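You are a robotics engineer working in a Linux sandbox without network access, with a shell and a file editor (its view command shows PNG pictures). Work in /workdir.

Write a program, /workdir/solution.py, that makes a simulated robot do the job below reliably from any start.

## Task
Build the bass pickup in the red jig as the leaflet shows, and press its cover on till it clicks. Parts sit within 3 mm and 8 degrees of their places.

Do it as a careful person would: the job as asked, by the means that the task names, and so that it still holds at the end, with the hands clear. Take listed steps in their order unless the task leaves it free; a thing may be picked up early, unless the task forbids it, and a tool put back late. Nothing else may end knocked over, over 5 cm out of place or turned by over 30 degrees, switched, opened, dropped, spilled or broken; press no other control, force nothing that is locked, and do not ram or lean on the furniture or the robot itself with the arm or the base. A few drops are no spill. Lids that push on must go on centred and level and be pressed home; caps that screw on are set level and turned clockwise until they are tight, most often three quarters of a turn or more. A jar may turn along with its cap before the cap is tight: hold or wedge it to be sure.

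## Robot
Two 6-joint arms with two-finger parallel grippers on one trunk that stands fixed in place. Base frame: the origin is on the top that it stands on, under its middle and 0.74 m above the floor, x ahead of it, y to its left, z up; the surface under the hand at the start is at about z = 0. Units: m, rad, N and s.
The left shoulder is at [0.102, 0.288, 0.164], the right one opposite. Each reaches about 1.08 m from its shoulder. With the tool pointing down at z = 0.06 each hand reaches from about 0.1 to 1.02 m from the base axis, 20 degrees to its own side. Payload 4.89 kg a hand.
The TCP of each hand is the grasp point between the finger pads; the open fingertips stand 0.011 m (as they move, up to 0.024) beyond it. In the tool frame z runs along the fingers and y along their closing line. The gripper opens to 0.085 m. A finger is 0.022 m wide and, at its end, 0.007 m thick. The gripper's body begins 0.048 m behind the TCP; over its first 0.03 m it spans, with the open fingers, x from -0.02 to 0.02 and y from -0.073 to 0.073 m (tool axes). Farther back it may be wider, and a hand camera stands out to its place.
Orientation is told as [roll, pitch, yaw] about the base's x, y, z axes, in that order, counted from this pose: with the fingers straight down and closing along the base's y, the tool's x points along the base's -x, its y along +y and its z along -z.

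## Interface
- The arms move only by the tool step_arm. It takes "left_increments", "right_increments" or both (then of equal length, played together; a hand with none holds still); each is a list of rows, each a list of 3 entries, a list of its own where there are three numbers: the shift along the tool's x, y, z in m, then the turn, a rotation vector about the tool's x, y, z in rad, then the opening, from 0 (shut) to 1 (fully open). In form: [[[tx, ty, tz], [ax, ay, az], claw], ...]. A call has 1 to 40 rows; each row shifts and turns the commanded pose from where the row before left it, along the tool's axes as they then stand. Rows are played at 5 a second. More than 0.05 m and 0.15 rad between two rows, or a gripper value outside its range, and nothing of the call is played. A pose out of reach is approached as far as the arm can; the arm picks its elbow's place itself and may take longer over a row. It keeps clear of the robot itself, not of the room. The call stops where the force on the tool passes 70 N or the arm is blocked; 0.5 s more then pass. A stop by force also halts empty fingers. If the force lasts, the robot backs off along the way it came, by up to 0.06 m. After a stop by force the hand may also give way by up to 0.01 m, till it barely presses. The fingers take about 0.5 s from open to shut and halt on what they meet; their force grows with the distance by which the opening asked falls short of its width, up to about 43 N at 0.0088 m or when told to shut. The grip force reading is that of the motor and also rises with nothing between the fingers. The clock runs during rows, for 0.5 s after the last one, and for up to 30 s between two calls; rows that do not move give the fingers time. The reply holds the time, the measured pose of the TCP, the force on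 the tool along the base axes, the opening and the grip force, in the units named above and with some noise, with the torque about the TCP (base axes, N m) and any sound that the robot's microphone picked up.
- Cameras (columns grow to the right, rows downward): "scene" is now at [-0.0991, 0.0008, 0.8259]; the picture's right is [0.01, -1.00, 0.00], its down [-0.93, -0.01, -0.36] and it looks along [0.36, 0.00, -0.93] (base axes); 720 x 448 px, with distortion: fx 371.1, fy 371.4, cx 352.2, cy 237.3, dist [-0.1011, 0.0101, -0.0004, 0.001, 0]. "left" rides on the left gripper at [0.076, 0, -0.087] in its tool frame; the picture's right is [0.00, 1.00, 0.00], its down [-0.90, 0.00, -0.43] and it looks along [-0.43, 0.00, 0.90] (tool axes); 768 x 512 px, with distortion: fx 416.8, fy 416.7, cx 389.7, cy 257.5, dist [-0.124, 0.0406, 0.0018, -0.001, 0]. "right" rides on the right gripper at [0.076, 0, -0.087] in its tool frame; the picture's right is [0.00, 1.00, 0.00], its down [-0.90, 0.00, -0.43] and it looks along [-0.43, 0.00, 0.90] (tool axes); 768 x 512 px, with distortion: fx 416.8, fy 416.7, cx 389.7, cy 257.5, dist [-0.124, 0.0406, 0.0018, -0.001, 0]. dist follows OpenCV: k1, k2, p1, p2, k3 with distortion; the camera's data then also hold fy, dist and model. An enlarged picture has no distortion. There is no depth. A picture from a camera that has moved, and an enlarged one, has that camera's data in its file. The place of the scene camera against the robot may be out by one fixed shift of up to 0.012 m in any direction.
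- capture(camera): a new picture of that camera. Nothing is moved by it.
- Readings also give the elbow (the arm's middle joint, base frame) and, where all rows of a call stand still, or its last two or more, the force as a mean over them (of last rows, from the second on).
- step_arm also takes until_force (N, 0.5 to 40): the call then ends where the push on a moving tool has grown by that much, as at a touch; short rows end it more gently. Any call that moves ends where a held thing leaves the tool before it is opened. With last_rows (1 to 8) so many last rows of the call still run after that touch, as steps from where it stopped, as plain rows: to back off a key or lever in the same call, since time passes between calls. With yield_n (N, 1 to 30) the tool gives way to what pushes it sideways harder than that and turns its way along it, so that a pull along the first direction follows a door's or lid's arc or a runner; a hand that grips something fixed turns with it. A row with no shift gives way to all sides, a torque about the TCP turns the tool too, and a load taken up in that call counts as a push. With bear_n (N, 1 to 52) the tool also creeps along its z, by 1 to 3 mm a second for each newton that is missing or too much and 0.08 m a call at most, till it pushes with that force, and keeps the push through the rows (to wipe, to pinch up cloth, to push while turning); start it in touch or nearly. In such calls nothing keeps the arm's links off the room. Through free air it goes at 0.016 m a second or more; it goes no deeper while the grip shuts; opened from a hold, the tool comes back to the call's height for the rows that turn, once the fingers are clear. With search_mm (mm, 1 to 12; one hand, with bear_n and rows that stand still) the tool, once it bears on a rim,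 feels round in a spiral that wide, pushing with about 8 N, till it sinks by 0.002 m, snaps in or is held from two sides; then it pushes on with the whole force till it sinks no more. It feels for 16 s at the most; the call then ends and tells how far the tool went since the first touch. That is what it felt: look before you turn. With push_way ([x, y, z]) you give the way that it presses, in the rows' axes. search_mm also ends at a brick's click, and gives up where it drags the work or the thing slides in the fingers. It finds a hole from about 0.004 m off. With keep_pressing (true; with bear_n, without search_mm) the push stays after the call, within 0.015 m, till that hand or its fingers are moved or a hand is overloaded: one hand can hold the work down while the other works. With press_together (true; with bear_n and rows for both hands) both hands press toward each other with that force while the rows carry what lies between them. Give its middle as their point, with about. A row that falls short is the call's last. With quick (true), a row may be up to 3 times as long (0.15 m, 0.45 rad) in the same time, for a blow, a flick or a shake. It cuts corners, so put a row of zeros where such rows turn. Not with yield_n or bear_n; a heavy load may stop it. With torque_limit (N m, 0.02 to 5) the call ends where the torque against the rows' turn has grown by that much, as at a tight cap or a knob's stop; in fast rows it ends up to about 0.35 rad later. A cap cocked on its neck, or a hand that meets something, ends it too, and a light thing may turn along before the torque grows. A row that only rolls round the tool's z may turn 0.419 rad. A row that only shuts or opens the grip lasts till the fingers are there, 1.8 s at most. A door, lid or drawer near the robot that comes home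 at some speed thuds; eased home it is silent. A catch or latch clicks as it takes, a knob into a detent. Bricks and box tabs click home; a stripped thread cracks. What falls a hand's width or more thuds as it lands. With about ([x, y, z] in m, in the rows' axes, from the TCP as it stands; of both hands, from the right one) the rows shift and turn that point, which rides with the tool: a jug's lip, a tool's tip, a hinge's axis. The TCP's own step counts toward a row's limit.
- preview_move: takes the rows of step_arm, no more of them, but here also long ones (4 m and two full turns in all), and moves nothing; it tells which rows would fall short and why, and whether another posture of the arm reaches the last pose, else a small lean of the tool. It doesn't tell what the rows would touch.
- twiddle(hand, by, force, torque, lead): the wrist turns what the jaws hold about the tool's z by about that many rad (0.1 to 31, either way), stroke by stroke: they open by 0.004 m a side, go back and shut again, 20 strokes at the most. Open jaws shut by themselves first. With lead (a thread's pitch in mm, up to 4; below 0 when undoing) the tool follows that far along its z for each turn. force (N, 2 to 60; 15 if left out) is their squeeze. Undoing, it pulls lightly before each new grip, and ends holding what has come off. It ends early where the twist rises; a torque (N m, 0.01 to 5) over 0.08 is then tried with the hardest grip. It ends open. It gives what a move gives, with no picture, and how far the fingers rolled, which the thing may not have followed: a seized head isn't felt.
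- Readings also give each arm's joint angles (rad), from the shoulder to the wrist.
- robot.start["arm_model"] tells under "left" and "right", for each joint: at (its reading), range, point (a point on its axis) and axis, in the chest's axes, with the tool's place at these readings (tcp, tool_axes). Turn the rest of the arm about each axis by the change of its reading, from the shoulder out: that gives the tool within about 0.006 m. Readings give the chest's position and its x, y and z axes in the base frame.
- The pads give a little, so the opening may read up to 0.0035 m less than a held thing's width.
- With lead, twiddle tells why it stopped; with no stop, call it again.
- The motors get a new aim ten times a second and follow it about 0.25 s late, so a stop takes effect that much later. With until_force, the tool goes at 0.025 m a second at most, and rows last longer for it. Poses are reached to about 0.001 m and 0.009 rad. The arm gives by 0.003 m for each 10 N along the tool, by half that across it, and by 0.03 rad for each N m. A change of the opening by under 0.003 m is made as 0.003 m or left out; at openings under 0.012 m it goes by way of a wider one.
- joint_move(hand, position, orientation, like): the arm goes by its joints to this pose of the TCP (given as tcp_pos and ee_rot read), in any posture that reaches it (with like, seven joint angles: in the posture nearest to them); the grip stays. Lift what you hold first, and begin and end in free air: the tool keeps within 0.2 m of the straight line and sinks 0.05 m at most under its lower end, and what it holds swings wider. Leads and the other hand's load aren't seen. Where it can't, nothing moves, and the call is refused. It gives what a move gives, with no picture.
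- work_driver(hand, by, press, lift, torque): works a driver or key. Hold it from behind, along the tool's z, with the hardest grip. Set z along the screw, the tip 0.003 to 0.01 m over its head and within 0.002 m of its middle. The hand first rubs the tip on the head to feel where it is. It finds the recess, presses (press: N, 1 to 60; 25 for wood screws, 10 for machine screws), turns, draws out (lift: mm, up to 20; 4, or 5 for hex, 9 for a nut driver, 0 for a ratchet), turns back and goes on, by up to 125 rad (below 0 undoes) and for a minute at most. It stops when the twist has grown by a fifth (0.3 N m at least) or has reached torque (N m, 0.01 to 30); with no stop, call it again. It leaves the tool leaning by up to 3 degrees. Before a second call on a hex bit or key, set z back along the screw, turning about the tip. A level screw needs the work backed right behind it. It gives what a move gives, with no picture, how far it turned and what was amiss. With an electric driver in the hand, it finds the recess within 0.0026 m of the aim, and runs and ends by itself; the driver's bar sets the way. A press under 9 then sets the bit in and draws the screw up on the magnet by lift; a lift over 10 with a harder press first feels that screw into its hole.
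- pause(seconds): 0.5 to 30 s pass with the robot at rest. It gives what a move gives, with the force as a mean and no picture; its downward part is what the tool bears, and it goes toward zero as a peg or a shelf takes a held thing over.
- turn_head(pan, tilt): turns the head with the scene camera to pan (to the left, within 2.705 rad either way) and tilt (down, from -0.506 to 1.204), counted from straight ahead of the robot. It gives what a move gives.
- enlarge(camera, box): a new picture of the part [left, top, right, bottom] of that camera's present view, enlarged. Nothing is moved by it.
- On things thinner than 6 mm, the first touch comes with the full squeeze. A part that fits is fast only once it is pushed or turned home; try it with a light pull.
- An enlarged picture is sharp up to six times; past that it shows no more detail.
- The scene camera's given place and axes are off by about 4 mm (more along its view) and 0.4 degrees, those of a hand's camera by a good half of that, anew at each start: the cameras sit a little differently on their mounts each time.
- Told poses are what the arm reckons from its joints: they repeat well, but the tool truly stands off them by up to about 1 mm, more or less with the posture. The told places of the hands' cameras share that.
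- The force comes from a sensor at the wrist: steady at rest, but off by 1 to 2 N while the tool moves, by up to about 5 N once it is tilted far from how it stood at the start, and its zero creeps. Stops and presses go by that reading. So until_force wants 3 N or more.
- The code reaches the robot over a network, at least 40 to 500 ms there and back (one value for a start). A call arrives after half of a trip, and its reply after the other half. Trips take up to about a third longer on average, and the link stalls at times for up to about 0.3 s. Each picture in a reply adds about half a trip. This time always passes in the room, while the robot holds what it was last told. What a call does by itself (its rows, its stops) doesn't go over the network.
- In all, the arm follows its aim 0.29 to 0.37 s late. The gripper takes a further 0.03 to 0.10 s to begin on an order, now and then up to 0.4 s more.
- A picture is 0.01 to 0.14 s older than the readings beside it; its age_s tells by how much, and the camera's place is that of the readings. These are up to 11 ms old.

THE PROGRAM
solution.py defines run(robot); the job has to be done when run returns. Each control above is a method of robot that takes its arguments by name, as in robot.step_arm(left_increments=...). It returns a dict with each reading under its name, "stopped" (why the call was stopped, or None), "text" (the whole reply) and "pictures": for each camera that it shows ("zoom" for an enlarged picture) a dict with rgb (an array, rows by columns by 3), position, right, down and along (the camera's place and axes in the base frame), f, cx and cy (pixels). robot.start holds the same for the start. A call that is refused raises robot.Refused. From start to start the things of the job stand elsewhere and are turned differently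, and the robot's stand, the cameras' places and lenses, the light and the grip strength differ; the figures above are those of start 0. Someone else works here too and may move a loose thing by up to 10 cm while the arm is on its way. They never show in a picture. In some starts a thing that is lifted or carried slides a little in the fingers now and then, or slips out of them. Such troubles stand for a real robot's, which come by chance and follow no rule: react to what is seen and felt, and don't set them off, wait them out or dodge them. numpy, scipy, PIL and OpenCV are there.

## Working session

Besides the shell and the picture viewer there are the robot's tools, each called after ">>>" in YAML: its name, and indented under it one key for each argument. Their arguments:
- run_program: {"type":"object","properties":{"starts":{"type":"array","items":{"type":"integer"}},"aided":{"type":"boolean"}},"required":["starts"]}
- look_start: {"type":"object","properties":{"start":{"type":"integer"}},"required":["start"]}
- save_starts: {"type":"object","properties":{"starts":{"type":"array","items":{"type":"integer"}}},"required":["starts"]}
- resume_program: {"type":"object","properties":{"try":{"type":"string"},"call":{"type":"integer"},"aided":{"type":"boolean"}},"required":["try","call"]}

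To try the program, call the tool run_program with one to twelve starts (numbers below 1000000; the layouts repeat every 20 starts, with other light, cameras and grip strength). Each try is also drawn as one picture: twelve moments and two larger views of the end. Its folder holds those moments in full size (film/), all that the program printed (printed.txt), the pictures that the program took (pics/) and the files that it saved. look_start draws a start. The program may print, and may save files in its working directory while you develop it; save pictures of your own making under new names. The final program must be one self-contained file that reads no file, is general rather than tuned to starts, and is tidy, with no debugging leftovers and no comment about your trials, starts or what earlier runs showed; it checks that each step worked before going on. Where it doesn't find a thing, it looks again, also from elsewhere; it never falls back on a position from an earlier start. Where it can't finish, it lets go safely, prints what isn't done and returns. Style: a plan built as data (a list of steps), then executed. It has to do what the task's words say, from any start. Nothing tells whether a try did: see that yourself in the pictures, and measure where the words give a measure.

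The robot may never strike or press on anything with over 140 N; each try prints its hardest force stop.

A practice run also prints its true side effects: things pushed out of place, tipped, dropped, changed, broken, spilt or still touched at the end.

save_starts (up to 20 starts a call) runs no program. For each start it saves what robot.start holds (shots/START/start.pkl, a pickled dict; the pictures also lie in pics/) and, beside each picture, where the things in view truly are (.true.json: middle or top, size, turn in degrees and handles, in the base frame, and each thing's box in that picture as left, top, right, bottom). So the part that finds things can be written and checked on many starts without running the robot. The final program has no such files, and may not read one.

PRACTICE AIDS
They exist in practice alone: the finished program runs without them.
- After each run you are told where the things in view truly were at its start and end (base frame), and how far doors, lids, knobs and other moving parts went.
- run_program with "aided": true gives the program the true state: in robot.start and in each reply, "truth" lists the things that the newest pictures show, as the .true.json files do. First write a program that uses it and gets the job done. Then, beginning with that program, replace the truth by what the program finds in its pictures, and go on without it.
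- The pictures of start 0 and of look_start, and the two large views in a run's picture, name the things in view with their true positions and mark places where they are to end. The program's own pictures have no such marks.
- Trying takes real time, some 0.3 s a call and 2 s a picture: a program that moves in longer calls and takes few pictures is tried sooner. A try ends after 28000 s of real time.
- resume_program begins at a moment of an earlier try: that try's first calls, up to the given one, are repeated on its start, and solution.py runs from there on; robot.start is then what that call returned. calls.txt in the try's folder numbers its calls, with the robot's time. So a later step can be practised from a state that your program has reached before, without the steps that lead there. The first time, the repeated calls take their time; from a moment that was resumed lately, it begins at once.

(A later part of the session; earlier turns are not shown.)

```bash
cd /workdir && cat src/c_vision.py
```

```text
# ---------------------------------------------------------------- seeing

class View:
    """An enlarged picture of a hand camera, and what stands in front of its lens."""

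    def __init__(self, picture, offset, lens_error, blinds):
        self.told = frame(*np.multiply(picture["position"], 1000) + offset)
        self.told[:3, :3] = Rotation.from_matrix(np.c_[picture["right"], picture["down"], picture["along"]]).as_matrix()
        self.pose, self.blinds = self.told @ lens_error, blinds
        self.focal, self.centre = picture["f"], np.array([picture["cx"], picture["cy"]])
        self.image = np.sqrt(np.asarray(picture["rgb"], np.float32)[..., :3] + 8)
        self.noise = np.median(np.linalg.norm(self.blurred(0.7) - self.blurred(2.8), axis=2))

    @lru_cache(maxsize=12)
    def blurred(self, pixels):
        return cv2.GaussianBlur(self.image, (0, 0), pixels)

    @property
    def eye(self):
        return self.pose[:3, 3]

    def pixels(self, points):
        seen = (points - self.eye) @ self.pose[:3, :3]
        return seen[..., :2] / np.maximum(seen[..., 2:], 1.0) * self.focal + self.centre

    def scale(self, point):
        """Pixels per mm at a point."""
        return self.focal / max((point - self.eye) @ self.pose[:3, 2], 1.0)

    def shows(self, points, hiders=()):
        pixels = self.pixels(points)
        shown = (pixels > 4).all(-1) & (pixels < np.array(self.image.shape[1::-1]) - 5).all(-1)
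        for solid in (*self.blinds, *hiders):
            shown &= ~solid.hides(self.eye, points)
        return shown

    def colours(self, points, blur):
        """The colours on a two-way array of points, blurred by so many mm."""
        octaves = np.clip(np.log2(blur * self.scale(points.reshape(-1, 3).mean(0)) / 0.7), 0, 4)
        return cv2.remap(self.blurred(0.7 * 2 ** (round(2 * octaves) / 2)), self.pixels(points).astype(np.float32), None,
                         cv2.INTER_LINEAR, borderMode=cv2.BORDER_REPLICATE)


@dataclass
class Edges:
    """Model edge points, and the offsets and strengths of the picture's edges across each."""
    points: np.ndarray
    normals: np.ndarray
    weights: np.ndarray
    offsets: np.ndarray
    strengths: np.ndarray

    def support(self, shifts, width):
        return self.strengths * np.exp(-0.5 * ((shifts[..., None] - self.offsets) / width) ** 2)

    def nearest(self, shifts, width):
        """The offset of the edge that suits each shifted point best, and how well it does."""
        support = self.support(shifts, width)
        return self.offsets[np.arange(len(shifts)), support.argmax(1)], support.max(1)


def edges_in(view, shape, pose, reach, hiders):
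    points, tangents, weights = shape.edges(carried(inverse(pose), view.eye))
    points, tangents = carried(pose, points), tangents @ pose[:3, :3].T
    normals = np.cross(unit(points - view.eye), tangents)
    usable = view.shows(points, hiders) & (np.linalg.norm(normals, axis=1) > 0.25) & (weights > 0)
    if not usable.any():
        return np.zeros((0, 3)), np.zeros((0, 3)), np.zeros(0), np.zeros((0, 4)), np.zeros((0, 4))
    points, tangents, normals = points[usable], tangents[usable], unit(normals[usable])
    step = max(0.5 / view.scale(pose[:3, 3]), 0.08, reach / 40)
    across = step * np.arange(-int(reach / step) - 3, int(reach / step) + 4)
    lines = points[:, None] + normals[:, None] * across[:, None]
    aside = tangents[:, None] * 3 * step
    grid = np.concatenate([lines - aside, lines, lines + aside])
    fine, soft = (view.colours(grid, blur * step).reshape(3, len(points), -1, 3) for blur in (1.4, 7))

    def rise(strips):
        profile = strips.mean(0)
        return np.linalg.norm(profile[:, 3:] - profile[:, :-3] + profile[:, 2:-1] - profile[:, 1:-2], axis=2)

    slope = np.minimum(rise(fine), 1.25 * rise(fine - soft))
    slant = np.linalg.norm(fine[2] - soft[2] - fine[0] + soft[0], axis=2)[:, 2:-3]
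    before, peak, after = slope[:, :-2], slope[:, 1:-1], slope[:, 2:]
    contrast = np.maximum(peak - 0.5 * slant, 0) * ((peak >= before) & (peak > after))
    faint = 0.1 + 3 * view.noise * min(1.0, 0.8 / (step * view.scale(pose[:3, 3])))
    strengths = contrast ** 2 / (contrast ** 2 + faint ** 2) * (0.6 + 0.4 * contrast / (contrast.max(1, keepdims=True) + 1e-6))
    offsets = across[2:-3] + step * (0.5 + 0.5 * (before - after) / np.minimum(before - 2 * peak + after, -1e-6))
    best = np.argsort(-strengths, axis=1)[:, :4]
    return points, normals, weights[usable], np.take_along_axis(offsets, best, 1), np.take_along_axis(strengths, best, 1)


def edges_of(views, shape, pose, reach, hiders=()):
    return Edges(*map(np.concatenate, zip(*(edges_in(view, shape, pose, reach, hiders) for view in views))))


@dataclass
class Match:
    """Where a shape fits, and the share of its visible edges that the pictures bear out."""
    pose: np.ndarray
    score: float


def best_guess(edges, levers, spread, width):
    """A broad random search for the twist that lays the most model points on edges."""
    dice = np.random.default_rng(0)
    mean, root = np.zeros(6), np.diag(spread)
    for blur in np.geomspace(max(width, 0.3 * np.abs(levers * spread).sum(1).mean()), width, 9):
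        twists = mean + dice.standard_normal((260, 6)) @ root.T
        twists[0] = mean
        merit = edges.support(twists @ levers.T, blur).max(2) @ edges.weights / edges.weights.sum()
        elite = twists[np.argsort(0.006 * ((twists / spread) ** 2).sum(1) - merit)[:26]]
        mean, root = elite.mean(0), np.linalg.cholesky(1.2 * np.cov(elite.T) + np.diag(0.01 * spread) ** 2)
    return mean


def fit(shape, guess, views, spread, hiders=(), axes=np.eye(3)):
    """Lays a shape's edges on the pictures. The spread tells how far the guess may be out,
    along and about the given axes."""
    spread, twist = np.array(spread, float), np.zeros(6)
    grain = max(0.2, 0.75 / np.mean([view.scale(guess[:3, 3]) for view in views]))
    first_reach = np.clip(2.5 * spread[:3].max() + 1.5 * spread[3:].max() * shape.half.max(), 5 * grain, 14)

    def posed():
        pose = shifted(guess, axes @ twist[:3])
        pose[:3, :3] = Rotation.from_rotvec(axes @ twist[3:]).as_matrix() @ guess[:3, :3]
        return pose

    for stage, reach in enumerate((first_reach, 8 * grain, 4 * grain)):
        pose = posed()
        edges = edges_of(views, shape, pose, reach, hiders)
        if edges.weights.sum() < 10:
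            return Match(guess, 0.0)
        levers = np.c_[edges.normals @ axes, np.cross(edges.points - pose[:3, 3], edges.normals) @ axes]
        step = best_guess(edges, levers, spread, 1.5 * grain) if stage == 0 else np.zeros(6)
        for _ in range(5):
            offsets, support = edges.nearest(levers @ step, grain * (1.0 if stage == 2 else 1.5))
            trust = support * edges.weights * 6 * len(views) / (edges.weights.sum() * grain ** 2 / 4)
            step = np.linalg.solve(levers.T * trust @ levers + np.diag(spread ** -2.0),
                                   levers.T * trust @ offsets - twist / spread ** 2)
        twist += step
    return Match(posed(), edges.nearest(levers @ step, 1.3 * grain)[1] @ edges.weights / edges.weights.sum())


def lens_error_from(views, poses):
    """How a camera sits off its told place, and where a level thing is that was fitted in each view."""
    sightings = [(view.told, inverse(view.pose) @ pose) for view, pose in zip(views, poses)]

    def misfit(unknown):
        error, pose = twisted(unknown[:6]), frame(*unknown[6:])
        gaps = [twist_of(inverse(pose) @ told @ error @ seen) / (0.25, 0.25, 0.4, 0.006, 0.006, 0.002)
                for told, seen in sightings]
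        return np.concatenate(gaps + [unknown[:6] / (1.5, 1.5, 1.5, 0.003, 0.003, 0.003)])

    start = np.r_[np.zeros(6), poses[0][:3, 3], yaw_of(poses[0])]
    solved = least_squares(misfit, start, x_scale=[1, 1, 1, 0.01, 0.01, 0.01, 1, 1, 1, 0.01]).x
    return twisted(solved[:6]), frame(*solved[6:])


def edge_field(fine, soft, faint):
    """The directions of the sharp edges in a picture, as doubled angles of length up to one."""
    plain, crisp = (cv2.Sobel(image, cv2.CV_32F, 1, 0) + 1j * cv2.Sobel(image, cv2.CV_32F, 0, 1) for image in (fine, fine - soft))
    energy = (np.abs(crisp) ** 2).sum(2) + 1e-9
    strength = np.minimum(energy, (np.abs(plain) ** 2).sum(2))
    return (crisp ** 2).sum(2) / energy * strength / (strength + faint ** 2)


def plan_of(view, centre, span, pitch):
    """Points on a level square about the centre, and the edge field there."""
    run = 4 * pitch * np.ceil(span / pitch / 4)
    run = np.arange(-run, run - pitch / 2, pitch)
    points = centre + np.stack([*np.meshgrid(run, run), np.zeros((len(run), len(run)))], -1)
    shown = cv2.erode(np.kron(view.shows(points[::4, ::4]), np.ones((4, 4), np.uint8)), np.ones((5, 5)))
    return points, shown * edge_field(view.colours(points, 0.5 * pitch), view.colours(points, 3 * pitch), 0.3 + 6 * view.noise)


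def sweep(view, shape, upright, centre, span, pitch, least):
    """Poses, best first, at which the outline of a shape from above shows near the centre.

    The shape stands as in the pose upright, turned by any angle.
    """
    places, tangents, weights = shape.edges(carried(inverse(upright), (0.01, 0, 1e4)))
    places, tangents = carried(upright, places), tangents @ upright[:3, :3].T
    flat = np.abs(tangents[:, 2]) < 0.8
    spots, turns, weights = places[flat, :2] @ (1, 1j), tangents[flat, :2] @ (1, 1j), weights[flat]
    radius, top = np.abs(spots).max(), np.median(places[flat, 2])
    points, field = plan_of(view, centre + (0, 0, top), span + radius + 2, pitch)
    size = fft.next_fast_len(len(points))
    spectrum = fft.fft2(field.astype(np.complex64), (size, size))
    stands_round = shape.is_round and tilt_of(upright) < 0.1
    yaws = np.linspace(0, np.pi, 1 if stands_round else int(2.2 * radius / pitch), endpoint=False)
    best, best_yaw = np.zeros(field.shape), np.zeros(field.shape)
    for yaw in yaws:
        cells = np.round(spots * np.exp(1j * yaw) / pitch)
        stencil = np.zeros((size, size), np.complex64)
        np.add.at(stencil, (cells.imag.astype(int), cells.real.astype(int)),
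                  -weights * (turns / np.abs(turns) * np.exp(1j * yaw)) ** 2 / weights.sum())
        merit = fft.ifft2(spectrum * np.conj(fft.fft2(stencil))).real[:len(points), :len(points)]
        best, best_yaw = np.maximum(best, merit), np.where(merit > best, yaw, best_yaw)
    best[np.abs(points[..., :2] - centre[:2]).max(2) > span] = 0
    peaks = (best > least) & (best >= cv2.dilate(best, np.ones((int(8 / pitch) + 1,) * 2)))
    order = np.argsort(-best[peaks])
    return [Match(frame(x, y, centre[2], yaw) @ upright, merit)
            for (x, y, _), yaw, merit in zip(points[peaks][order], best_yaw[peaks][order], best[peaks][order])]


def leaflet_in(views, expected):
    """Where the foot of the leaflet is; it is sought widely round the expected pose."""
    places, tangents, _ = LEAFLET.edges(np.array([0, 0, 1e4]))
    ends = carried(LEAFLET_LEAN, np.stack([places, places + tangents]))
    trials = np.array(list(itertools.product(np.arange(-70, 71, 5), np.arange(-150, 151, 6), np.arange(-0.26, 0.27, 0.02))))
    turns = np.exp(1j * (trials[:, 2] + yaw_of(expected)))[:, None, None]
    spots = (ends[..., :2] @ (1, 1j)) * turns + ((trials[:, :2] + expected[:2, 3]) @ (1, 1j))[:, None, None]
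    points = np.stack([spots.real, spots.imag, np.broadcast_to(ends[..., 2], spots.shape)], -1).astype(np.float32)
    merit = np.zeros(len(trials))
    for view in views:
        field = np.pad(edge_field(view.blurred(2.0), view.blurred(11.2), 1.2), 1)
        pixels = view.pixels(points)
        columns, rows = np.clip(pixels[:, 0] + 1.5, 0, np.array(field.shape[::-1]) - 1).astype(int).transpose(2, 0, 1)
        merit -= (field[rows, columns] * (unit(pixels[:, 1] - pixels[:, 0]) @ (1, -1j)) ** 2).real.mean(1)
    guesses = [frame(*expected[:2, 3] + (x, y), 0, yaw_of(expected) + yaw) for x, y, yaw in trials[np.argsort(-merit)[:12]]]
    best = max((fit(LEAFLET, guess @ LEAFLET_LEAN, views, (3, 3, 1, 0.002, 0.002, 0.01)) for guess in guesses),
               key=lambda match: match.score)
    return Match(levelled(best.pose @ inverse(LEAFLET_LEAN)), best.score)
```

```bash
cd /workdir && cat src/d_robot.py src/e_arm.py src/f_bench.py
```

```text
# ---------------------------------------------------------------- the robot's shape and joints

DOWN = np.diag([-1.0, 1.0, -1.0, 1.0])
LENS = twisted([75.8, 0, -87.1, 0, 0, 0]) @ frame(pitch=-0.445) @ frame(yaw=np.pi / 2)
FULL_GAP, PAD_GIVE = 85.2, 3.8
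SHOULDER = np.array([60.0, -420.0, 164.0])
UPPER_ARM, FOREARM, SIDESTEP, WRIST, HAND = 425.0, 392.0, 134.0, 100.0, 242.0
JOINT_LOW = np.array([-2.9, -1.6, 0.15, -1.1, 0.3, -2.95])
JOINT_HIGH = np.array([2.9, 1.9, 2.775, 4.7, 2.85, 2.95])
HAND_BALLS = np.array([(0, -22, -68, 22), (0, 22, -68, 22), (0, 0, -95, 42), (0, 0, -125, 40), (55, 0, -112, 14), (82, 0, -100, 25)])
BASE_BALLS = np.array([(60, -420, z, radius) for z, radius in ((30, 75), (70, 65), (110, 60), (164, 60))])
MAST = [block((-48, 48), (-48, 48), (0, 70), 48), block((-100, 72), (-34, 34), (60, 122), 15),
        Solid(frame(-85, 0, 470, pitch=-0.2), np.array([24.0, 24.0, 380.0]), 24)]


def finger_reach(gap):
    """How far the fingertips stand beyond the TCP."""
    return np.sqrt(57.15 ** 2 - (gap / 2 - 5) ** 2) - 33.0


@lru_cache(maxsize=None)
def fingers(gap):
    """The pads, backs and links of both fingers, in the tool frame."""
    tip, inner = finger_reach(gap), gap / 2
    swing = np.arcsin(37.6 / 57.15) - np.arcsin((inner - 5) / 57.15)
    knuckle, crank = (inner + 8, tip - 45), (30.6 + 32 * np.cos(swing - 0.13), -84.5 + 32 * np.sin(swing - 0.13))
    solids = []
    for side in (-1, 1):
        def at(y, z):
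            return side * y, z
        solids += [block((-11, 11), (side * inner, side * (inner + back)), (tip - start, tip - end))
                   for back, start, end in ((7.5, 0, 10), (11, 10, 19), (15, 19, 45))]
        solids += [strut(at(*knuckle), at(12.7, -78), 39, 13),
                   strut(at(inner + 25, tip - 51), at(*crank), 28, 14),
                   strut(at(*knuckle), at(inner + 25, tip - 51), 28, 14)]
    return solids


@lru_cache(maxsize=None)
def finger_balls(gap):
    return np.vstack([solid.skin(5.5 if solid.half[0] < 12 else 14) for solid in fingers(gap)])


def mirrored(poses, side):
    """The left arm is the mirror image of the right one."""
    flip = np.array([1.0, -side, 1.0, 1.0])
    return poses * flip[:, None] * flip


def arm_axes(heading):
    zero = np.zeros_like(heading)
    return np.stack([np.cos(heading), np.sin(heading), zero], -1), np.stack([-np.sin(heading), np.cos(heading), zero], -1)


def joints_for(poses, side):
    """Joint angles, elbow up, for an array of tool poses; NaN where there are none."""
    poses = mirrored(np.asarray(poses).reshape(-1, 4, 4), side)
    along = poses[:, :3, 2]
    wrist = poses[:, :3, 3] - HAND * along - SHOULDER
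    with np.errstate(invalid="ignore"):
        heading = np.arctan2(wrist[:, 1], wrist[:, 0]) - np.arcsin(SIDESTEP / np.hypot(wrist[:, 0], wrist[:, 1]))
        ahead, aside = arm_axes(heading)
        link = unit(np.cross(along, aside))
        out, up = ((wrist - WRIST * link) * ahead).sum(1), (wrist - WRIST * link)[:, 2]
        elbow = np.arccos((out ** 2 + up ** 2 - UPPER_ARM ** 2 - FOREARM ** 2) / (2 * UPPER_ARM * FOREARM))
    lift = np.arctan2(out, up) - np.arctan2(FOREARM * np.sin(elbow), UPPER_ARM + FOREARM * np.cos(elbow))
    nod = lift + elbow + np.arctan2(link[:, 2], (link * ahead).sum(1))
    lean = np.arccos(np.clip((along * aside).sum(1), -1, 1))
    roll = np.arctan2((link * poses[:, :3, 1]).sum(1), -(link * poses[:, :3, 0]).sum(1))
    return np.stack([heading, lift, elbow, nod, lean, roll], 1)


def posture(joints, side):
    """The tool poses at these joint angles, and balls that cover the arm from shoulder to flange."""
    heading, lift, elbow, nod, lean, roll = joints.T
    ahead, aside = arm_axes(heading)

    def pointing(angle):
        return ahead * np.sin(angle)[:, None] + np.outer(np.cos(angle), [0, 0, 1])

    bend = SHOULDER + UPPER_ARM * pointing(lift)
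    end = bend + FOREARM * pointing(lift + elbow)
    link = pointing(lift + elbow - nod + np.pi / 2)
    wrist = end + SIDESTEP * aside + WRIST * link
    along = aside * np.cos(lean)[:, None] + np.cross(aside, link) * np.sin(lean)[:, None]
    across = np.cross(link, along) * np.sin(roll)[:, None] - link * np.cos(roll)[:, None]
    poses = np.tile(np.eye(4), (len(joints), 1, 1))
    poses[:, :3] = np.stack([across, np.cross(along, across), along, wrist + HAND * along], 2)
    limbs = [(SHOULDER + 40 * aside, SHOULDER + 158 * aside, 60, 5),
             (SHOULDER + 138 * aside, bend + 138 * aside, 52, 12),
             (bend + 27 * aside, bend + 147 * aside, 56, 4),
             (bend + 7 * aside, end + 7 * aside, 40, 12),
             (end - 13 * aside, end + SIDESTEP * aside, 42, 6),
             (wrist - 110 * link, wrist + 10 * link, 42, 5),
             (wrist - 20 * along, wrist + 90 * along, 42, 5)]
    balls = np.stack([np.c_[a + (b - a) * k, np.full(len(joints), radius)]
                      for a, b, radius, count in limbs for k in np.linspace(0, 1, count)], 1)
    return mirrored(poses, side), balls * [1, -side, 1, 1]


def ball_gap(a, b):
    return (np.linalg.norm(a[:, :, None, :3] - b[:, None, :, :3], axis=3) - a[:, :, None, 3] - b[:, None, :, 3]).min((1, 2))


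def placed_balls(poses, balls):
    centres = np.einsum("nij,kj->nki", poses[:, :3, :3], balls[:, :3]) + poses[:, None, :3, 3]
    return np.concatenate([centres, np.broadcast_to(balls[:, 3:], centres.shape[:2] + (1,))], 2)


def arm_balls(poses, side, gap):
    """For each tool pose, balls round the arm from its base to its fingers; None if it cannot take them all."""
    joints = joints_for(poses, side)
    if not ((joints > JOINT_LOW) & (joints < JOINT_HIGH)).all():
        return None
    limbs = posture(joints, side)[1]
    base = np.tile(BASE_BALLS * (1, -side, 1, 1), (len(joints), 1, 1))
    hand = placed_balls(poses, np.vstack([HAND_BALLS, finger_balls(gap)[::20]]))
    root, forearm, wrist = np.concatenate([base, limbs[:, :17]], 1), limbs[:, 21:33], limbs[:, 33:]
    if min(ball_gap(hand, root).min() - 28, ball_gap(wrist, root).min() - 40, ball_gap(hand, forearm).min() - 22) < 0:
        return None
    return np.concatenate([base, limbs, hand[:, :len(HAND_BALLS)]], 1)


# ---------------------------------------------------------------- driving an arm

TOUCH_GIVE = 0.5


class Arm:
    """One arm: its readings, the pose that it was last told to take, and its camera."""

    def __init__(self, robot, name):
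        self.robot, self.name, self.side = robot, name, 1 if name == "left" else -1
        self.optics = robot.start["pictures"][name]
        self.offset, self.lens_error = np.zeros(3), np.eye(4)
        self.heard_click, self.barred = False, []
        self.read(robot.start)
        self.aim, self.width, self.load = self.pose, FULL_GAP, None

    def read(self, reply):
        roll, pitch, yaw = reply[f"{self.name}_ee_rot"]
        self.pose = frame(*np.multiply(reply[f"{self.name}_tcp_pos"], 1000) + self.offset, yaw, pitch, roll) @ DOWN
        self.gap = 1000 * reply[f"{self.name}_finger_gap"]
        self.stopped = reply.get("stopped")
        self.heard_click |= any(sound in reply.get("text", "") for sound in ("click", "snap"))

    def shift_origin(self, shift):
        """Makes the arm's readings agree with the model of the bench."""
        self.offset, self.pose, self.aim = self.offset + shift, shifted(self.pose, shift), shifted(self.aim, shift)

    def increments(self, poses):
        steps = [twist_of(inverse(a) @ b) for a, b in zip([self.aim, *poses], poses)]
        rows = [[(step[:3] / 1000).tolist(), step[3:].tolist(), min(self.width / FULL_GAP, 1.0)] for step in steps]
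        return {f"{self.name}_increments": rows}

    def can_play(self, poses):
        """Asks the robot whether it reaches all of these poses."""
        sample = [poses[k] for k in np.unique(np.linspace(0, len(poses) - 1, 36).round().astype(int))]
        try:
            return "fall short" not in self.robot.preview_move(**self.increments(sample))["text"]
        except self.robot.Refused:
            return False

    def is_barred_from(self, pose):
        """Tells whether no way was found to a pose close to this one."""
        gaps = (twist_of(inverse(pose) @ other) for other in self.barred)
        return any(np.linalg.norm(gap[:3]) < 20 and np.linalg.norm(gap[3:]) < 0.12 for gap in gaps)

    def play(self, poses, **options):
        """Goes through the poses; tells whether it came to the last one."""
        for first in range(0, len(poses), 40):
            batch = poses[first:first + 40]
            try:
                self.read(self.robot.step_arm(**self.increments(batch), **options))
            except self.robot.Refused as refusal:
                raise Setback(f"the {self.name} arm refuses a move: {refusal}") from refusal
            miss = twist_of(inverse(batch[-1]) @ self.pose)
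            if self.stopped or np.linalg.norm(miss[:3]) > 4 or np.linalg.norm(miss[3:]) > 0.04:
                self.aim = self.pose
                return False
            self.aim = batch[-1] @ twisted(miss * (0.5, 0.5, 0.5, 0.2, 0.2, 0.2) * (not options))
        return True

    def move(self, pose, step=20):
        return self.play([*line_between(self.aim, pose, step), pose])

    def feel(self, pose, force=4, step=5):
        """Goes slowly toward the pose; tells whether it touched something on the way."""
        return not self.play(line_between(self.aim, pose, step), until_force=force)

    def height_above(self, pose):
        """How far above a pose the tool stands, where it bears lightly on something."""
        return self.pose[2, 3] + TOUCH_GIVE - pose[2, 3]

    def rise(self, height):
        return self.move(raised(self.aim, height), 8)

    def has_load(self):
        return self.load is not None and self.gap > self.load.width - PAD_GIVE

    def check_load(self):
        if self.load is not None and not self.has_load():
            raise Setback(f"the {self.load.part.shape.name} slipped out")

    def held_part(self):
        return Part(self.load.part.shape, self.pose @ self.load.pose)

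    def grip(self, width):
        self.width = float(np.clip(width, 0, FULL_GAP))
        self.play([self.aim] * 3)

    def photograph(self, points):
        """An enlarged picture that takes in the points."""
        optics = self.optics
        height, width = np.shape(optics["rgb"])[:2]
        seen = carried(inverse(self.pose @ LENS), points)
        slopes = np.clip(seen[:, :2] / np.maximum(seen[:, 2:], 1), -1.2, 1.2)
        squares, (k1, k2) = (slopes ** 2).sum(1, keepdims=True), optics.get("dist", (0, 0))[:2]
        pixels = slopes * (1 + k1 * squares + k2 * squares ** 2) * optics["f"] + (optics["cx"], optics["cy"])
        low, high = np.clip([pixels.min(0) - 10, pixels.max(0) + 10], 0, (width, height))
        size = np.array([width, height]) * max(((high - low) / (width, height)).max(), 1 / 5)
        corner = np.clip((low + high - size) / 2, 0, (width, height) - size)
        reply = self.robot.enlarge(camera=self.name, box=[int(v) for v in (*corner, *(corner + size))])
        blinds = [Solid(self.pose @ solid.pose, solid.half + 1.2) for solid in fingers(round(self.gap))]
        return View(reply["pictures"]["zoom"], self.offset, self.lens_error, blinds)


# ---------------------------------------------------------------- the model of the bench

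UP = np.array([0.0, 0.0, 1.0])
JIG_HEIGHT, BOARD_TOP = 16.0, 9.0
TABLE = block((-2000, 2000), (-2000, 2000), (-500, 0))
ALL_LOW_THINGS = TABLE.moved(frame(z=38))
RACK_HOLES = [(x, y, -7) for x in (-235, -195, -155, -115) for y in (33, 85)]
FIXTURES = [block((-260, 260), (-115, 115), (-30, -7), 8),
            *(block((-250, -100), (y - 13, y + 13), (-7, 2)) for y in (33, 85)),
            *(block((x - 4, x + 4), (-15, 25), (-7, 1)) for x in (143, 207)),
            *(block((x - 4, x + 4), (82, 98), (-7, 1)) for x in (89, 131)),
            *(block((x - 6, x + 6), (y - 4, y + 4), (-7, 1)) for x in (180, 225) for y in (73, 103))]
LEAFLET_UNSEEN = block((360, 760), (-290, 460), (0, 275))
LEAFLET_BODY = block((-214, 214), (-156, 156), (-130, 4)).moved(LEAFLET_LEAN)


@dataclass(eq=False)
class Part:
    shape: Shape
    pose: np.ndarray
    score: float = 1.0
    seated: bool = False

    def solids(self):
        return [solid.moved(self.pose) for solid in self.shape.solids]


@dataclass(eq=False)
class Load:
    """A part in a hand, its pose in the tool frame, and its width between the fingers."""
    part: Part
    pose: np.ndarray
    width: float

    def balls(self):
        return np.vstack([solid.moved(self.pose).skin(7) for solid in self.part.shape.solids])


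@dataclass(eq=False)
class Bench:
    """Where the jig, the board with its holders, the leaflet and the parts are.

    The board's frame is that of the jig when it was first seen. Tried are the places where a part was reached for.
    """
    jig: np.ndarray = None
    board: np.ndarray = None
    leaflet: np.ndarray = None
    parts: list = field(default_factory=list)
    tried: list = field(default_factory=list)

    def fixtures(self):
        if self.jig is None:
            return [TABLE.moved(frame(z=70))]
        return [TABLE, JIG.solids[0].moved(self.jig), *(solid.moved(self.board) for solid in FIXTURES)]

    def move_jig(self, pose):
        """Moves the jig, and what is seated in it, to this place and heading."""
        pose = frame(*pose[:2, 3], JIG_HEIGHT, yaw_of(pose))
        for part in self.seated():
            part.pose = pose @ inverse(self.jig) @ part.pose
        self.jig, self.board = pose, pose if self.board is None else self.board

    def tall_things(self):
        return [*MAST, LEAFLET_UNSEEN if self.leaflet is None else LEAFLET_BODY.moved(self.leaflet)]

    def obstacles(self, *but):
        return [*self.fixtures(), *self.tall_things(),
                *(solid for part in self.parts if part not in but for solid in part.solids())]

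    def loose(self, shape=None):
        return [part for part in self.parts if not part.seated and shape in (None, part.shape)]

    def seated(self):
        return [part for part in self.parts if part.seated]

    def note_try(self, part):
        self.tried.append(part.pose[:2, 3].copy())

    def tries(self, part):
        return sum(np.linalg.norm(place - part.pose[:2, 3]) < 6 for place in self.tried)

    def is_on_jig(self, part):
        return JIG.solids[0].distance_to(carried(inverse(self.jig), part.pose[:3, 3]) * (1, 1, 0)) < 0

    def ground(self, points):
        """The height of the table, fixture or seated part under each point."""
        heights = np.zeros(len(points))
        for solid in self.fixtures() + [solid for part in self.seated() for solid in part.solids()]:
            under = solid.distance_to(np.c_[points[:, :2], np.full(len(points), solid.pose[2, 3])]) < 0
            heights[under] = np.maximum(heights[under], solid.pose[2, 3] + solid.half[2])
        return heights

    def rests(self, shape, pose):
        """The poses in which a part may rest about here, level or tipped over an edge."""
        if shape.is_round:
            return self.pole_rests(pose)
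        top = carried(pose, (0, 0, shape.half[2]))
        foot = frame(*top[:2], 0, yaw_of(pose))
        spots = shape.solids[0].skin(1.5)[:, :3]
        spots = spots[spots[:, 2] < 0.01 - shape.half[2]]
        spots[:, 2] = self.ground(carried(foot, spots))
        facets = ConvexHull(np.vstack([spots, spots * (1, 1, 0) - UP])).equations
        planes = -facets[facets[:, 2] > 0.6][:, [0, 1, 3]] / facets[facets[:, 2] > 0.6][:, 2:3]
        chosen = [planes[(planes @ (x, y, 1)).argmin()] for x, y in ((0, 0), (5, 0), (-5, 0), (0, 4), (0, -4))]
        poses = [foot @ frame(z=c, pitch=-np.arctan(a), roll=np.arctan(b)) @ frame(z=shape.half[2])
                 for a, b, c in dict.fromkeys(tuple(plane.round(2)) for plane in chosen)]
        return [shifted(rest, (top - carried(rest, (0, 0, shape.half[2]))) * (1, 1, 0)) for rest in poses]

    def pole_rests(self, pose):
        x, y, _ = pose[:3, 3]
        if tilt_of(pose) < 0.8:
            holes = [carried(self.board, RACK_HOLES), *(carried(part.pose, [(along, 0, -12) for along in POLE_XS])
                                                        for part in self.seated() if part.shape is COIL)]
            floors = [z for *centre, z in np.vstack(holes) if np.hypot(*np.subtract(centre, (x, y))) < 3]
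            return [frame(x, y, z + POLE.half[2]) for z in (*floors, *self.ground(pose[None, :3, 3]))]
        heights = self.ground(carried(pose, [(0, side, end) for side in (-1.5, 1.5) for end in (-7, 7)]))
        lying = frame(x, y, heights.max() + POLE.corner, np.arctan2(pose[1, 2], pose[0, 2]), np.pi / 2)
        return [lying] if np.ptp(heights) < 1 else []
```

```bash
cd /workdir && cat src/g_pilot.py src/h_scout.py
```

```text
# ---------------------------------------------------------------- planning and making moves

LIFTS = sorted(itertools.product((0, 12, 25, 50, 120), repeat=2), key=sum)
PARKING = [(400, 520, 320), (480, 600, 380)]


def around(centre, radius):
    return centre + radius * np.array([(1, 0, 0), (0, 1, 0), (-1, 0, 0), (0, -1, 0),
                                       (0.7, 0.7, 0), (0.7, -0.7, 0), (-0.7, 0.7, 0), (-0.7, -0.7, 0)])


def swing(start, goal, side):
    """Tool poses along an even turn of all joints, without the start."""
    first, last = joints_for([start, goal], side)
    if np.isnan(first + last).any():
        return [goal]
    rough = posture(np.linspace(first, last, 13), side)[0]
    steps = np.array([twist_of(inverse(a) @ b) for a, b in zip(rough, rough[1:])])
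    rows = 12 * max(np.linalg.norm(steps[:, :3], axis=1).max() / 30, np.linalg.norm(steps[:, 3:], axis=1).max() / 0.125)
    return [*posture(np.linspace(first, last, int(rows) + 2), side)[0][1:-1], goal]


class Pilot:
    """Moves one arm at a time, clear of everything in the model of the bench."""

    def __init__(self, robot, bench):
        self.bench = bench
        self.arms = [Arm(robot, "left"), Arm(robot, "right")]
        self.working = None

    def arms_for(self, point):
        """Both arms, the one that suits this place first."""
        border = 0 if self.working is None else -70 * self.working.side
        return self.arms if point[1] > border else self.arms[::-1]

    def room(self, arm, poses, width, solids, load=None):
        """The least room round the fingers and their load at these poses, with more kept round the arm."""
        poses = np.asarray(poses)
        balls = arm_balls(poses, arm.side, round(width))
        if balls is None:
            return -np.inf
        tips = finger_balls(round(width)) if load is None else np.vstack([finger_balls(round(width)), load.balls()])
        return min(clearance(placed_balls(poses, tips), solids, 20), clearance(balls[:, 9:], solids, 26) - 6)

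    def meets_other_arm(self, arm, poses):
        """Tells whether the arm comes near the other one, as that stands when parked."""
        other = self.arms[arm is self.arms[0]]
        parked = frame(*np.multiply(PARKING[0], (1, other.side, 1))) @ DOWN if other is self.working else other.pose
        own, others = arm_balls(np.asarray(poses), arm.side, 85), arm_balls(parked[None], other.side, 85)
        return own is not None and others is not None and ball_gap(own, others).min() < 60

    def routes(self, arm, goal):
        """Ways to the goal, short ones first: a straight leg out, swings, and a straight leg in."""
        start, dice = arm.aim, np.random.default_rng(0)
        ends = [(shifted(start, out * way_out), shifted(goal, back * way_in)) for out, back in LIFTS
                for way_out, way_in in ((UP, UP), (-start[:3, 2], -goal[:3, 2]))]
        for first, last in ends:
            yield first, last
        for _ in range(150):
            first, last = ends[dice.integers(len(ends))]
            place = dice.uniform((220, -50, 110), (480, 420, 420)) * (1, arm.side, 1)
            yield first, frame(*place, yaw=dice.uniform(-np.pi, np.pi)) @ DOWN, last

    def travel(self, arm, goal, then=()):
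        """Takes the arm to the goal, if there is a way and it can go on from there as told."""
        self.employ(arm)
        solids, asked = self.bench.obstacles(arm.load and arm.load.part), 0

        def room(poses, *more):
            return self.room(arm, poses, arm.gap, [*solids, *more], arm.load)

        room_out, room_in = min(room([arm.aim]) - 0.3, 2), min(room([goal]) - 0.3, 2)
        short_cut = line_between(arm.aim, goal, 10)
        if len(short_cut) < 8 and room(short_cut) > max(min(room_out, room_in), 0):
            return arm.move(goal, 10)
        for stops in self.routes(arm, goal) if room_in > -1 else ():
            if room(stops, ALL_LOW_THINGS) < 10:
                continue
            leg_out, leg_in = line_between(arm.aim, stops[0], 20), line_between(stops[-1], goal, 20)
            if room(leg_out) < room_out or room(leg_in) < room_in:
                continue
            swings = [swing(a, b, arm.side) for a, b in zip(stops, stops[1:])]
            if any(room(leg, ALL_LOW_THINGS) < 10 for leg in swings):
                continue
            poses = [pose for leg in (leg_out, *swings, leg_in) for pose in (*leg, leg[-1])]
            if self.meets_other_arm(arm, poses[::3]):
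                continue
            if arm.can_play([*poses, *then]):
                if not arm.play(poses):
                    arm.check_load()
                    raise Setback(f"the {arm.name} arm stopped on its way")
                return True
            asked += 1
            if asked == 3:
                break
        arm.barred.append(goal)
        return False

    def employ(self, arm):
        """Parks the other arm, if that has been at work."""
        if self.working not in (None, arm):
            self.park(self.working)
        self.working = arm

    def park(self, arm):
        self.working = arm
        if not any(self.travel(arm, frame(x, arm.side * y, z) @ DOWN) for x, y, z in PARKING):
            raise Setback(f"the {arm.name} arm finds no way out")
        self.working = None

    def outlooks(self, arm, centre, reach, lean):
        """Tool poses from which the camera looks down on the centre at about this lean, handy ones first."""
        poses, costs = [], []
        for extra, bearing, yaw in itertools.product((0, 0.2, 0.4, 0.6), np.arange(8) * np.pi / 4, np.arange(12) * np.pi / 6):
            if lean + extra > 0 or bearing == 0:
                slant = twisted((lean + extra) * np.array([0, 0, 0, np.cos(bearing), np.sin(bearing), 0]))
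                pose = frame(*centre) @ slant @ frame(0, 0, reach, yaw, 0.25) @ DOWN @ frame(*-LENS[:3, 3])
                poses.append(pose)
                costs.append(12 * extra + 2 * tilt_of(pose))
        moves = np.abs(joints_for(poses, arm.side) - joints_for(arm.pose, arm.side)) @ (1, 1, 1, 0.5, 0.5, 0.5)
        return [poses[k] for k in np.argsort(np.nan_to_num(moves, nan=99) + costs)]

    def look(self, arm, centre, radius, reach, lean=0.0, unlike=()):
        """A picture of the place from another side than the views in unlike; None if there is no such view."""
        solids, points, tries = self.bench.obstacles(), around(centre, radius), 0
        for pose in self.outlooks(arm, centre, reach, lean):
            eye = (pose @ LENS)[:3, 3]
            if any(unit(eye - centre) @ unit(view.eye - centre) > 0.94 for view in unlike):
                continue
            if any(solid.hides(eye, centre) for solid in self.bench.tall_things()):
                continue
            if self.room(arm, [pose], arm.gap, solids) > 12:
                if self.travel(arm, pose):
                    return arm.photograph(points)
                tries += 1
                if tries == 6:
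                    break
        return None


# ---------------------------------------------------------------- finding things

@dataclass(frozen=True)
class Look:
    """How to tell a kind of part from above: its stance, the least score, and the range of log(red / blue)."""
    shape: Shape
    stance: np.ndarray
    pitch: float
    least: float
    warmth: tuple


LOOKS = [Look(COVER, frame(z=20), 1.5, 0.66, (-0.3, 0.6)),
         Look(PLATE, frame(z=16), 1.5, 0.55, (0.2, 1.5)),
         Look(COIL, frame(z=14), 1.2, 0.54, (-0.6, 0.4)),
         Look(BAR, frame(z=17), 1.2, 0.6, (-0.6, 0.15)),
         Look(SPACER, frame(z=17), 0.9, 0.62, (0.12, 0.9)),
         Look(POLE, frame(z=15), 0.5, 0.45, (-0.6, 0.35)),
         Look(POLE, frame(z=7, pitch=np.pi / 2), 0.7, 0.42, (-0.6, 0.35))]
STOCK = {PLATE: 1, SPACER: 2, BAR: 1, COIL: 2, POLE: 8, COVER: 1}
CELLS = [(170, 190), (170, 20), (170, -150), (0, -150), (0, 20), (0, 190),
         (-170, 190), (-170, 20), (-170, -150), (-340, -150), (-340, 20), (-340, 190)]
WIDER_CELLS = [(x, y) for x in (-85, -255, -425, 85, 255, 425, -595) for y in (-65, 105, 275, -235) if y > -200 or x < -200]


def is_lying(shape, pose):
    return shape.is_round and tilt_of(pose) > 0.8


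def is_level(part):
    return tilt_of(part.pose) < 0.03


def outline(part, margin):
    """The corners of a box round a part."""
    corners = np.array(list(itertools.product((-1, 1), repeat=3))) * part.shape.half
    return np.vstack([carried(part.pose, corners) + shift for shift in around(np.zeros(3), margin)])


def look_of(shape, pose):
    return next(look for look in LOOKS if look.shape is shape and is_lying(shape, look.stance) == is_lying(shape, pose))


def has_colour(view, shape, pose):
    """Tells a part from cloth, jig, holes and bare board by the colour of its top; a lying pole shines in streaks."""
    along, across = np.meshgrid(np.linspace(-0.7, 0.7, 9), np.linspace(-0.7, 0.7, 9))
    lying = is_lying(shape, pose)
    face = (-np.sqrt(1 - across ** 2), across, along) if lying else (along * 0.8, across, 1 + 0 * along)
    colours = view.colours(carried(pose, np.stack(face, -1) * shape.half), 0.3)
    red, green, blue = 2 * np.log(np.median(colours, (0, 1)))
    low, high = look_of(shape, pose).warmth
    if not low < red - blue < high or green - (red + blue) / 2 < -0.15:
        return False
    if lying:
        streaks = colours.mean((1, 2))
        return streaks.std() > max(0.33, 1.25 * (colours.mean(2) - streaks[:, None]).std())
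    surround = view.colours(pose[:3, 3] + 35 * np.stack([along, across, 0 * along], -1), 1)
    return not shape.is_round or np.median(colours) > 0.6 * np.median(surround)


def overlap(a, b):
    """Tells whether two parts would cover one another, seen from above."""
    body_a, body_b = (part.shape.solids[0].moved(shifted(part.pose, -part.pose[2, 3] * UP)) for part in (a, b))
    if distance(body_a.pose, body_b.pose) > np.linalg.norm(body_a.half) + np.linalg.norm(body_b.half):
        return False
    return min(one.distance_to(other.skin(4)[:, :3] * (1, 1, 0)).min()
               for one, other in ((body_a, body_b), (body_b, body_a))) < -min(2.5, 0.9 * min(*body_a.half, *body_b.half))


class Scout:
    """Finds the jig, the leaflet and the parts, and keeps the model of the bench up to date."""

    def __init__(self, pilot):
        self.pilot, self.bench = pilot, pilot.bench
        self.unsearched = []

    def overview(self, arm, pose):
        if not self.pilot.travel(arm, pose @ DOWN):
            return []
        return [arm.photograph(carried(arm.pose @ LENS, [(-9, -9, 1), (9, 9, 1)]))]

    def find_jig(self):
        """Looks down from high up, from one place after another, till the jig shows."""
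        for x, y in ((300, 0), (300, 200), (300, -200), (450, 100), (450, -100), (230, 0)):
            arm = self.pilot.arms_for((x, y))[0]
            for view in self.overview(arm, frame(x, y, 330, pitch=0.25)):
                for rough in sweep(view, JIG, frame(z=JIG_HEIGHT), np.array([x - 20.0, y, 0]), 230, 2.0, 0.25)[:6]:
                    match = fit(JIG, rough.pose, [view], (3, 3, 3, 0.003, 0.003, 0.03))
                    red, green, blue = np.median(view.colours(carried(match.pose, around((0, 0, 7), 38))[None], 1)[0], 0)
                    if match.score > 0.55 and red > 1.15 * max(green, blue):
                        return self.bench.move_jig(frame(*match.pose[:3, 3], yaw_of(match.pose) % np.pi))
        raise Setback("the jig is nowhere in sight")

    def check_jig(self):
        """Looks whether the jig is still in its place, and finds it again if it is not."""
        for _ in range(2):
            centre = self.bench.jig[:3, 3]
            view = next(filter(None, (self.pilot.look(arm, centre, 90, 250) for arm in self.pilot.arms_for(centre))), None)
            match = view and fit(JIG, self.bench.jig, [view], (3, 3, 0.3, 0.002, 0.002, 0.03), self.bodies())
            if match and match.score > 0.65:
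                return self.bench.move_jig(match.pose)
            self.find_jig()

    def find_leaflet(self):
        expected = self.bench.board @ frame(70, -150, -JIG_HEIGHT)
        views = []
        for aside in (230, 140):
            for arm in self.pilot.arms_for((0, 0)):
                views += self.overview(arm, expected @ frame(arm.side * aside, -30, 400, (arm.side + 1) * np.pi / 2, 0.1))
            match = leaflet_in(views, expected)
            if match.score > 0.4:
                self.bench.leaflet = match.pose
                return
        raise Setback("the leaflet is nowhere in sight")

    def calibrate(self, arm):
        """Learns how the camera sits from views all round the jig, and the height of the hand from a touch."""
        bench, views, poses = self.bench, [], []
        arm.lens_error = np.eye(4)
        for quarter, height in ((0, 220), (0, 85), (1, 85), (2, 85), (3, 85)):
            pose = bench.jig @ frame(z=height, yaw=(-1 - arm.side * quarter) * np.pi / 2) @ frame(x=60 - 0.55 * height) @ DOWN
            if self.pilot.travel(arm, pose):
                view = arm.photograph(carried(bench.jig, JIG.rims[:, :3] * 1.1))
                match = fit(JIG, bench.jig, [view], (3, 3, 3, 0.01, 0.01, 0.02))
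                if match.score > 0.55:
                    views.append(view)
                    poses.append(match.pose)
        if len(views) < 3:
            raise Setback(f"the {arm.name} camera has too few views of the jig")
        error, seen = lens_error_from(views, poses)
        felt = self.touch_jig(arm, seen) - JIG.half[2]
        arm.lens_error = frame(*LENS[2, :3] * (seen[2, 3] - felt)) @ error
        if not any(other.offset.any() for other in self.pilot.arms):
            bench.jig = bench.board = frame(*seen[:2, 3], JIG_HEIGHT, yaw_of(seen))
        arm.shift_origin(bench.jig[:3, 3] - (*seen[:2, 3], felt))

    def touch_jig(self, arm, jig):
        """The height at which the shut fingers touch the jig's rim."""
        arm.grip(0)
        hover = jig @ frame(0, 36, JIG.half[2] + finger_reach(0) + 12, -np.pi / 2) @ DOWN
        if not self.pilot.travel(arm, hover) or not arm.feel(raised(hover, -20)):
            raise Setback(f"the {arm.name} hand does not feel the jig")
        height = arm.height_above(frame(z=finger_reach(0)))
        arm.move(raised(hover, 10))
        arm.grip(FULL_GAP)
        return height

    def settle(self, shape, pose, view, slack=1.5, caught=False):
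        """The best fit of a part that rests about here; a caught one may also hang just as the pose says."""
        hiders, sight = self.bench.tall_things(), view.eye - pose[:3, 3]
        best = Match(pose, 0.0)
        for rest in self.bench.rests(shape, pose) + ([pose] if caught else []):
            tipped = (tilt_of(rest) > 0.03 or rest is pose) and not shape.is_round
            rest = shifted(rest, sight * (1, 1, 0) * (rest[2, 3] - pose[2, 3]) / sight[2])
            lean = 0.06 if tipped else 0.002
            turn = 0.001 if shape.is_round and not is_lying(shape, rest) else 0.02 * slack * (3 if shape.is_round else 1)
            match = fit(shape, rest, [view], (slack, slack, 1.0 if tipped else 0.3, lean, lean, turn), hiders)
            if match.score - 0.03 * tipped > best.score:
                best = Match(match.pose, match.score - 0.03 * tipped)
        return best

    def is_possible(self, part, view):
        """Tells whether the part stands clear of the robot and the leaflet, and is not a seated one seen again."""
        x, y, _ = centre = part.pose[:3, 3]
        tops = [carried(other.pose, other.shape.half * UP) for other in (part, *self.bench.seated()) if other.shape is part.shape]
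        pixels = view.pixels(np.array(tops))
        return (np.hypot(x - SHOULDER[0], abs(y) + SHOULDER[1]) > 85
                and all(solid.distance_to(centre) > 3 for solid in self.bench.tall_things())
                and (np.linalg.norm(pixels[1:] - pixels[0], axis=1) > 5 * view.scale(centre)).all())

    def scan(self, view, centre, span, shapes):
        """Brings the model up to date within a square about the centre."""
        bench, known, found = self.bench, self.bench.loose(), []
        for part in known:
            if np.abs(part.pose[:2, 3] - centre[:2]).max() < span and view.shows(part.pose[None, :3, 3], bench.tall_things())[0]:
                match = self.settle(part.shape, part.pose, view, 0.8, bench.is_on_jig(part))
                if match.score > 0.85 * look_of(part.shape, part.pose).least and has_colour(view, part.shape, match.pose):
                    part.pose, part.score = match.pose, match.score
                else:
                    bench.parts.remove(part)
        for look in (look for look in LOOKS if look.shape in shapes):
            roughs = sweep(view, look.shape, look.stance, centre * (1, 1, 0), span, look.pitch, 0.55 * look.least)
            for rough in roughs[:40 if look.shape.is_round else 6]:
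                if has_colour(view, look.shape, rough.pose):
                    match = self.settle(look.shape, rough.pose, view)
                    part = Part(look.shape, match.pose, match.score)
                    if match.score > look.least and has_colour(view, part.shape, part.pose) and self.is_possible(part, view):
                        found.append(part)
        kept = []
        for part in sorted(bench.loose() + found, key=lambda part: -part.score - 0.3 * (not part.shape.is_round) - 0.05 * (part in known)):
            if not any(overlap(part, other) for other in kept):
                kept.append(part)
        bench.parts = bench.seated() + kept

    def search(self, centre, span=95, lean=0.0):
        """Scans a square about the centre from above, with whichever camera gets a view of it."""
        for _ in range(20):
            if min(solid.distance_to(centre) for solid in self.bench.tall_things()) < 0.45 * span:
                centre = centre + (10 * np.sign(self.bench.board[0, 3] - centre[0]), 0, 0)
        wanted = [shape for shape, count in STOCK.items() if sum(part.shape is shape for part in self.bench.seated()) < count]
        for arm in self.pilot.arms_for(centre):
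            view = self.pilot.look(arm, centre, 1.2 * span, 120 + 2 * span, lean)
            if view:
                return self.scan(view, centre, span, wanted)

    def survey(self):
        for x, y in CELLS:
            self.search(carried(self.bench.board, (x, y, 0)))

    def start_afresh(self):
        """Counts the whole bench as still to be searched, from above and then from the side."""
        self.unsearched = [(x, y, lean) for lean in (0.0, 0.3) for x, y in CELLS + WIDER_CELLS]

    def choose(self, shape):
        """The loose part of this kind to take next; the search goes on while none is known that promises well."""
        bench = self.bench
        while self.unsearched and all(bench.tries(part) > 3 for part in bench.loose(shape)):
            x, y, lean = self.unsearched.pop(0)
            self.search(carried(bench.board, (x, y, 0)), lean=lean)
        if not bench.loose(shape):
            raise Setback(f"no {shape.name} is in sight")
        return min(bench.loose(shape), key=lambda part: (bench.tries(part) - 2.5 * bench.is_on_jig(part), -part.score))

    def refit_load(self, arm, view):
        """Sees how the held part lies: the fingers give sideways, and it may have slid or swung between them."""
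        shape, guess, axes = arm.load.part.shape, arm.pose @ arm.load.pose, arm.pose[:3, :3]
        first = fit(shape, guess, [view], (0.4, 1.2, 0.3, 0.004, 0.01, 0.004), axes=axes)
        aside = axes[:, 1] * ((first.pose - guess)[:3, 3] @ axes[:, 1])
        view.blinds = [solid.moved(frame(*aside)) for solid in view.blinds]
        held, *slid = (fit(shape, shifted(guess, aside), [view], (across, 0.5, along, 0.004, turn, 0.006), axes=axes)
                       for across, along, turn in ((0.4, 0.3, 0.01), (0.4, 2.5, 0.08), (2.5, 0.3, 0.08)))
        best = max(slid, key=lambda match: match.score)
        arm.load.pose = inverse(arm.pose) @ (best if best.score > held.score + 0.08 else held).pose

    def bodies(self, *but):
        return [part.solids()[0] for part in self.bench.seated() if part not in but]

    def follow_jig(self, arm, part):
        """Makes the jig's place in the model agree with what this camera sees past the part."""
        view = arm.photograph(carried(self.bench.jig, JIG.rims[:, :3] * 1.05))
        match = fit(JIG, self.bench.jig, [view], (1.2, 1.2, 0.2, 0.002, 0.002, 0.01), self.bodies() + part.solids()[:1])
        if match.score < 0.6:
            raise Setback("the jig is not where it was")
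        self.bench.move_jig(match.pose)

    def fit_on_jig(self, part, view, spread, hiders):
        """Where a part that sits level on the jig is, and how well it shows there."""
        shape = PLATE_PINS if part.shape is PLATE else part.shape
        return fit(shape, part.pose, [view], (spread, spread, 0.1, 0.001, 0.001, spread / 80), hiders)

    def line_up(self, arm, support):
        """Sees the held part and what it goes onto, a seated part or else the jig; gives the pose of that."""
        held = arm.held_part()
        self.follow_jig(arm, held)
        view = arm.photograph(np.vstack([outline(held, 8), *([] if support is None else [outline(support, 3)])]))
        self.refit_load(arm, view)
        if support is None:
            return self.bench.jig
        return self.fit_on_jig(support, view, 0.3, self.bodies(support) + arm.held_part().solids()[:1]).pose

    def is_in_seat(self, arm, part):
        """Tells whether the part shows at its place in the model, and notes just where."""
        before = inverse(self.bench.jig) @ part.pose
        self.follow_jig(arm, part)
        seat = part.pose = self.bench.jig @ before
        match = self.fit_on_jig(part, arm.photograph(outline(part, 8)), 0.7, self.bodies())
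        part.pose = frame(*match.pose[:2, 3], seat[2, 3], yaw_of(match.pose))
        return match.score > 0.4 and distance(seat, part.pose) < 2
```

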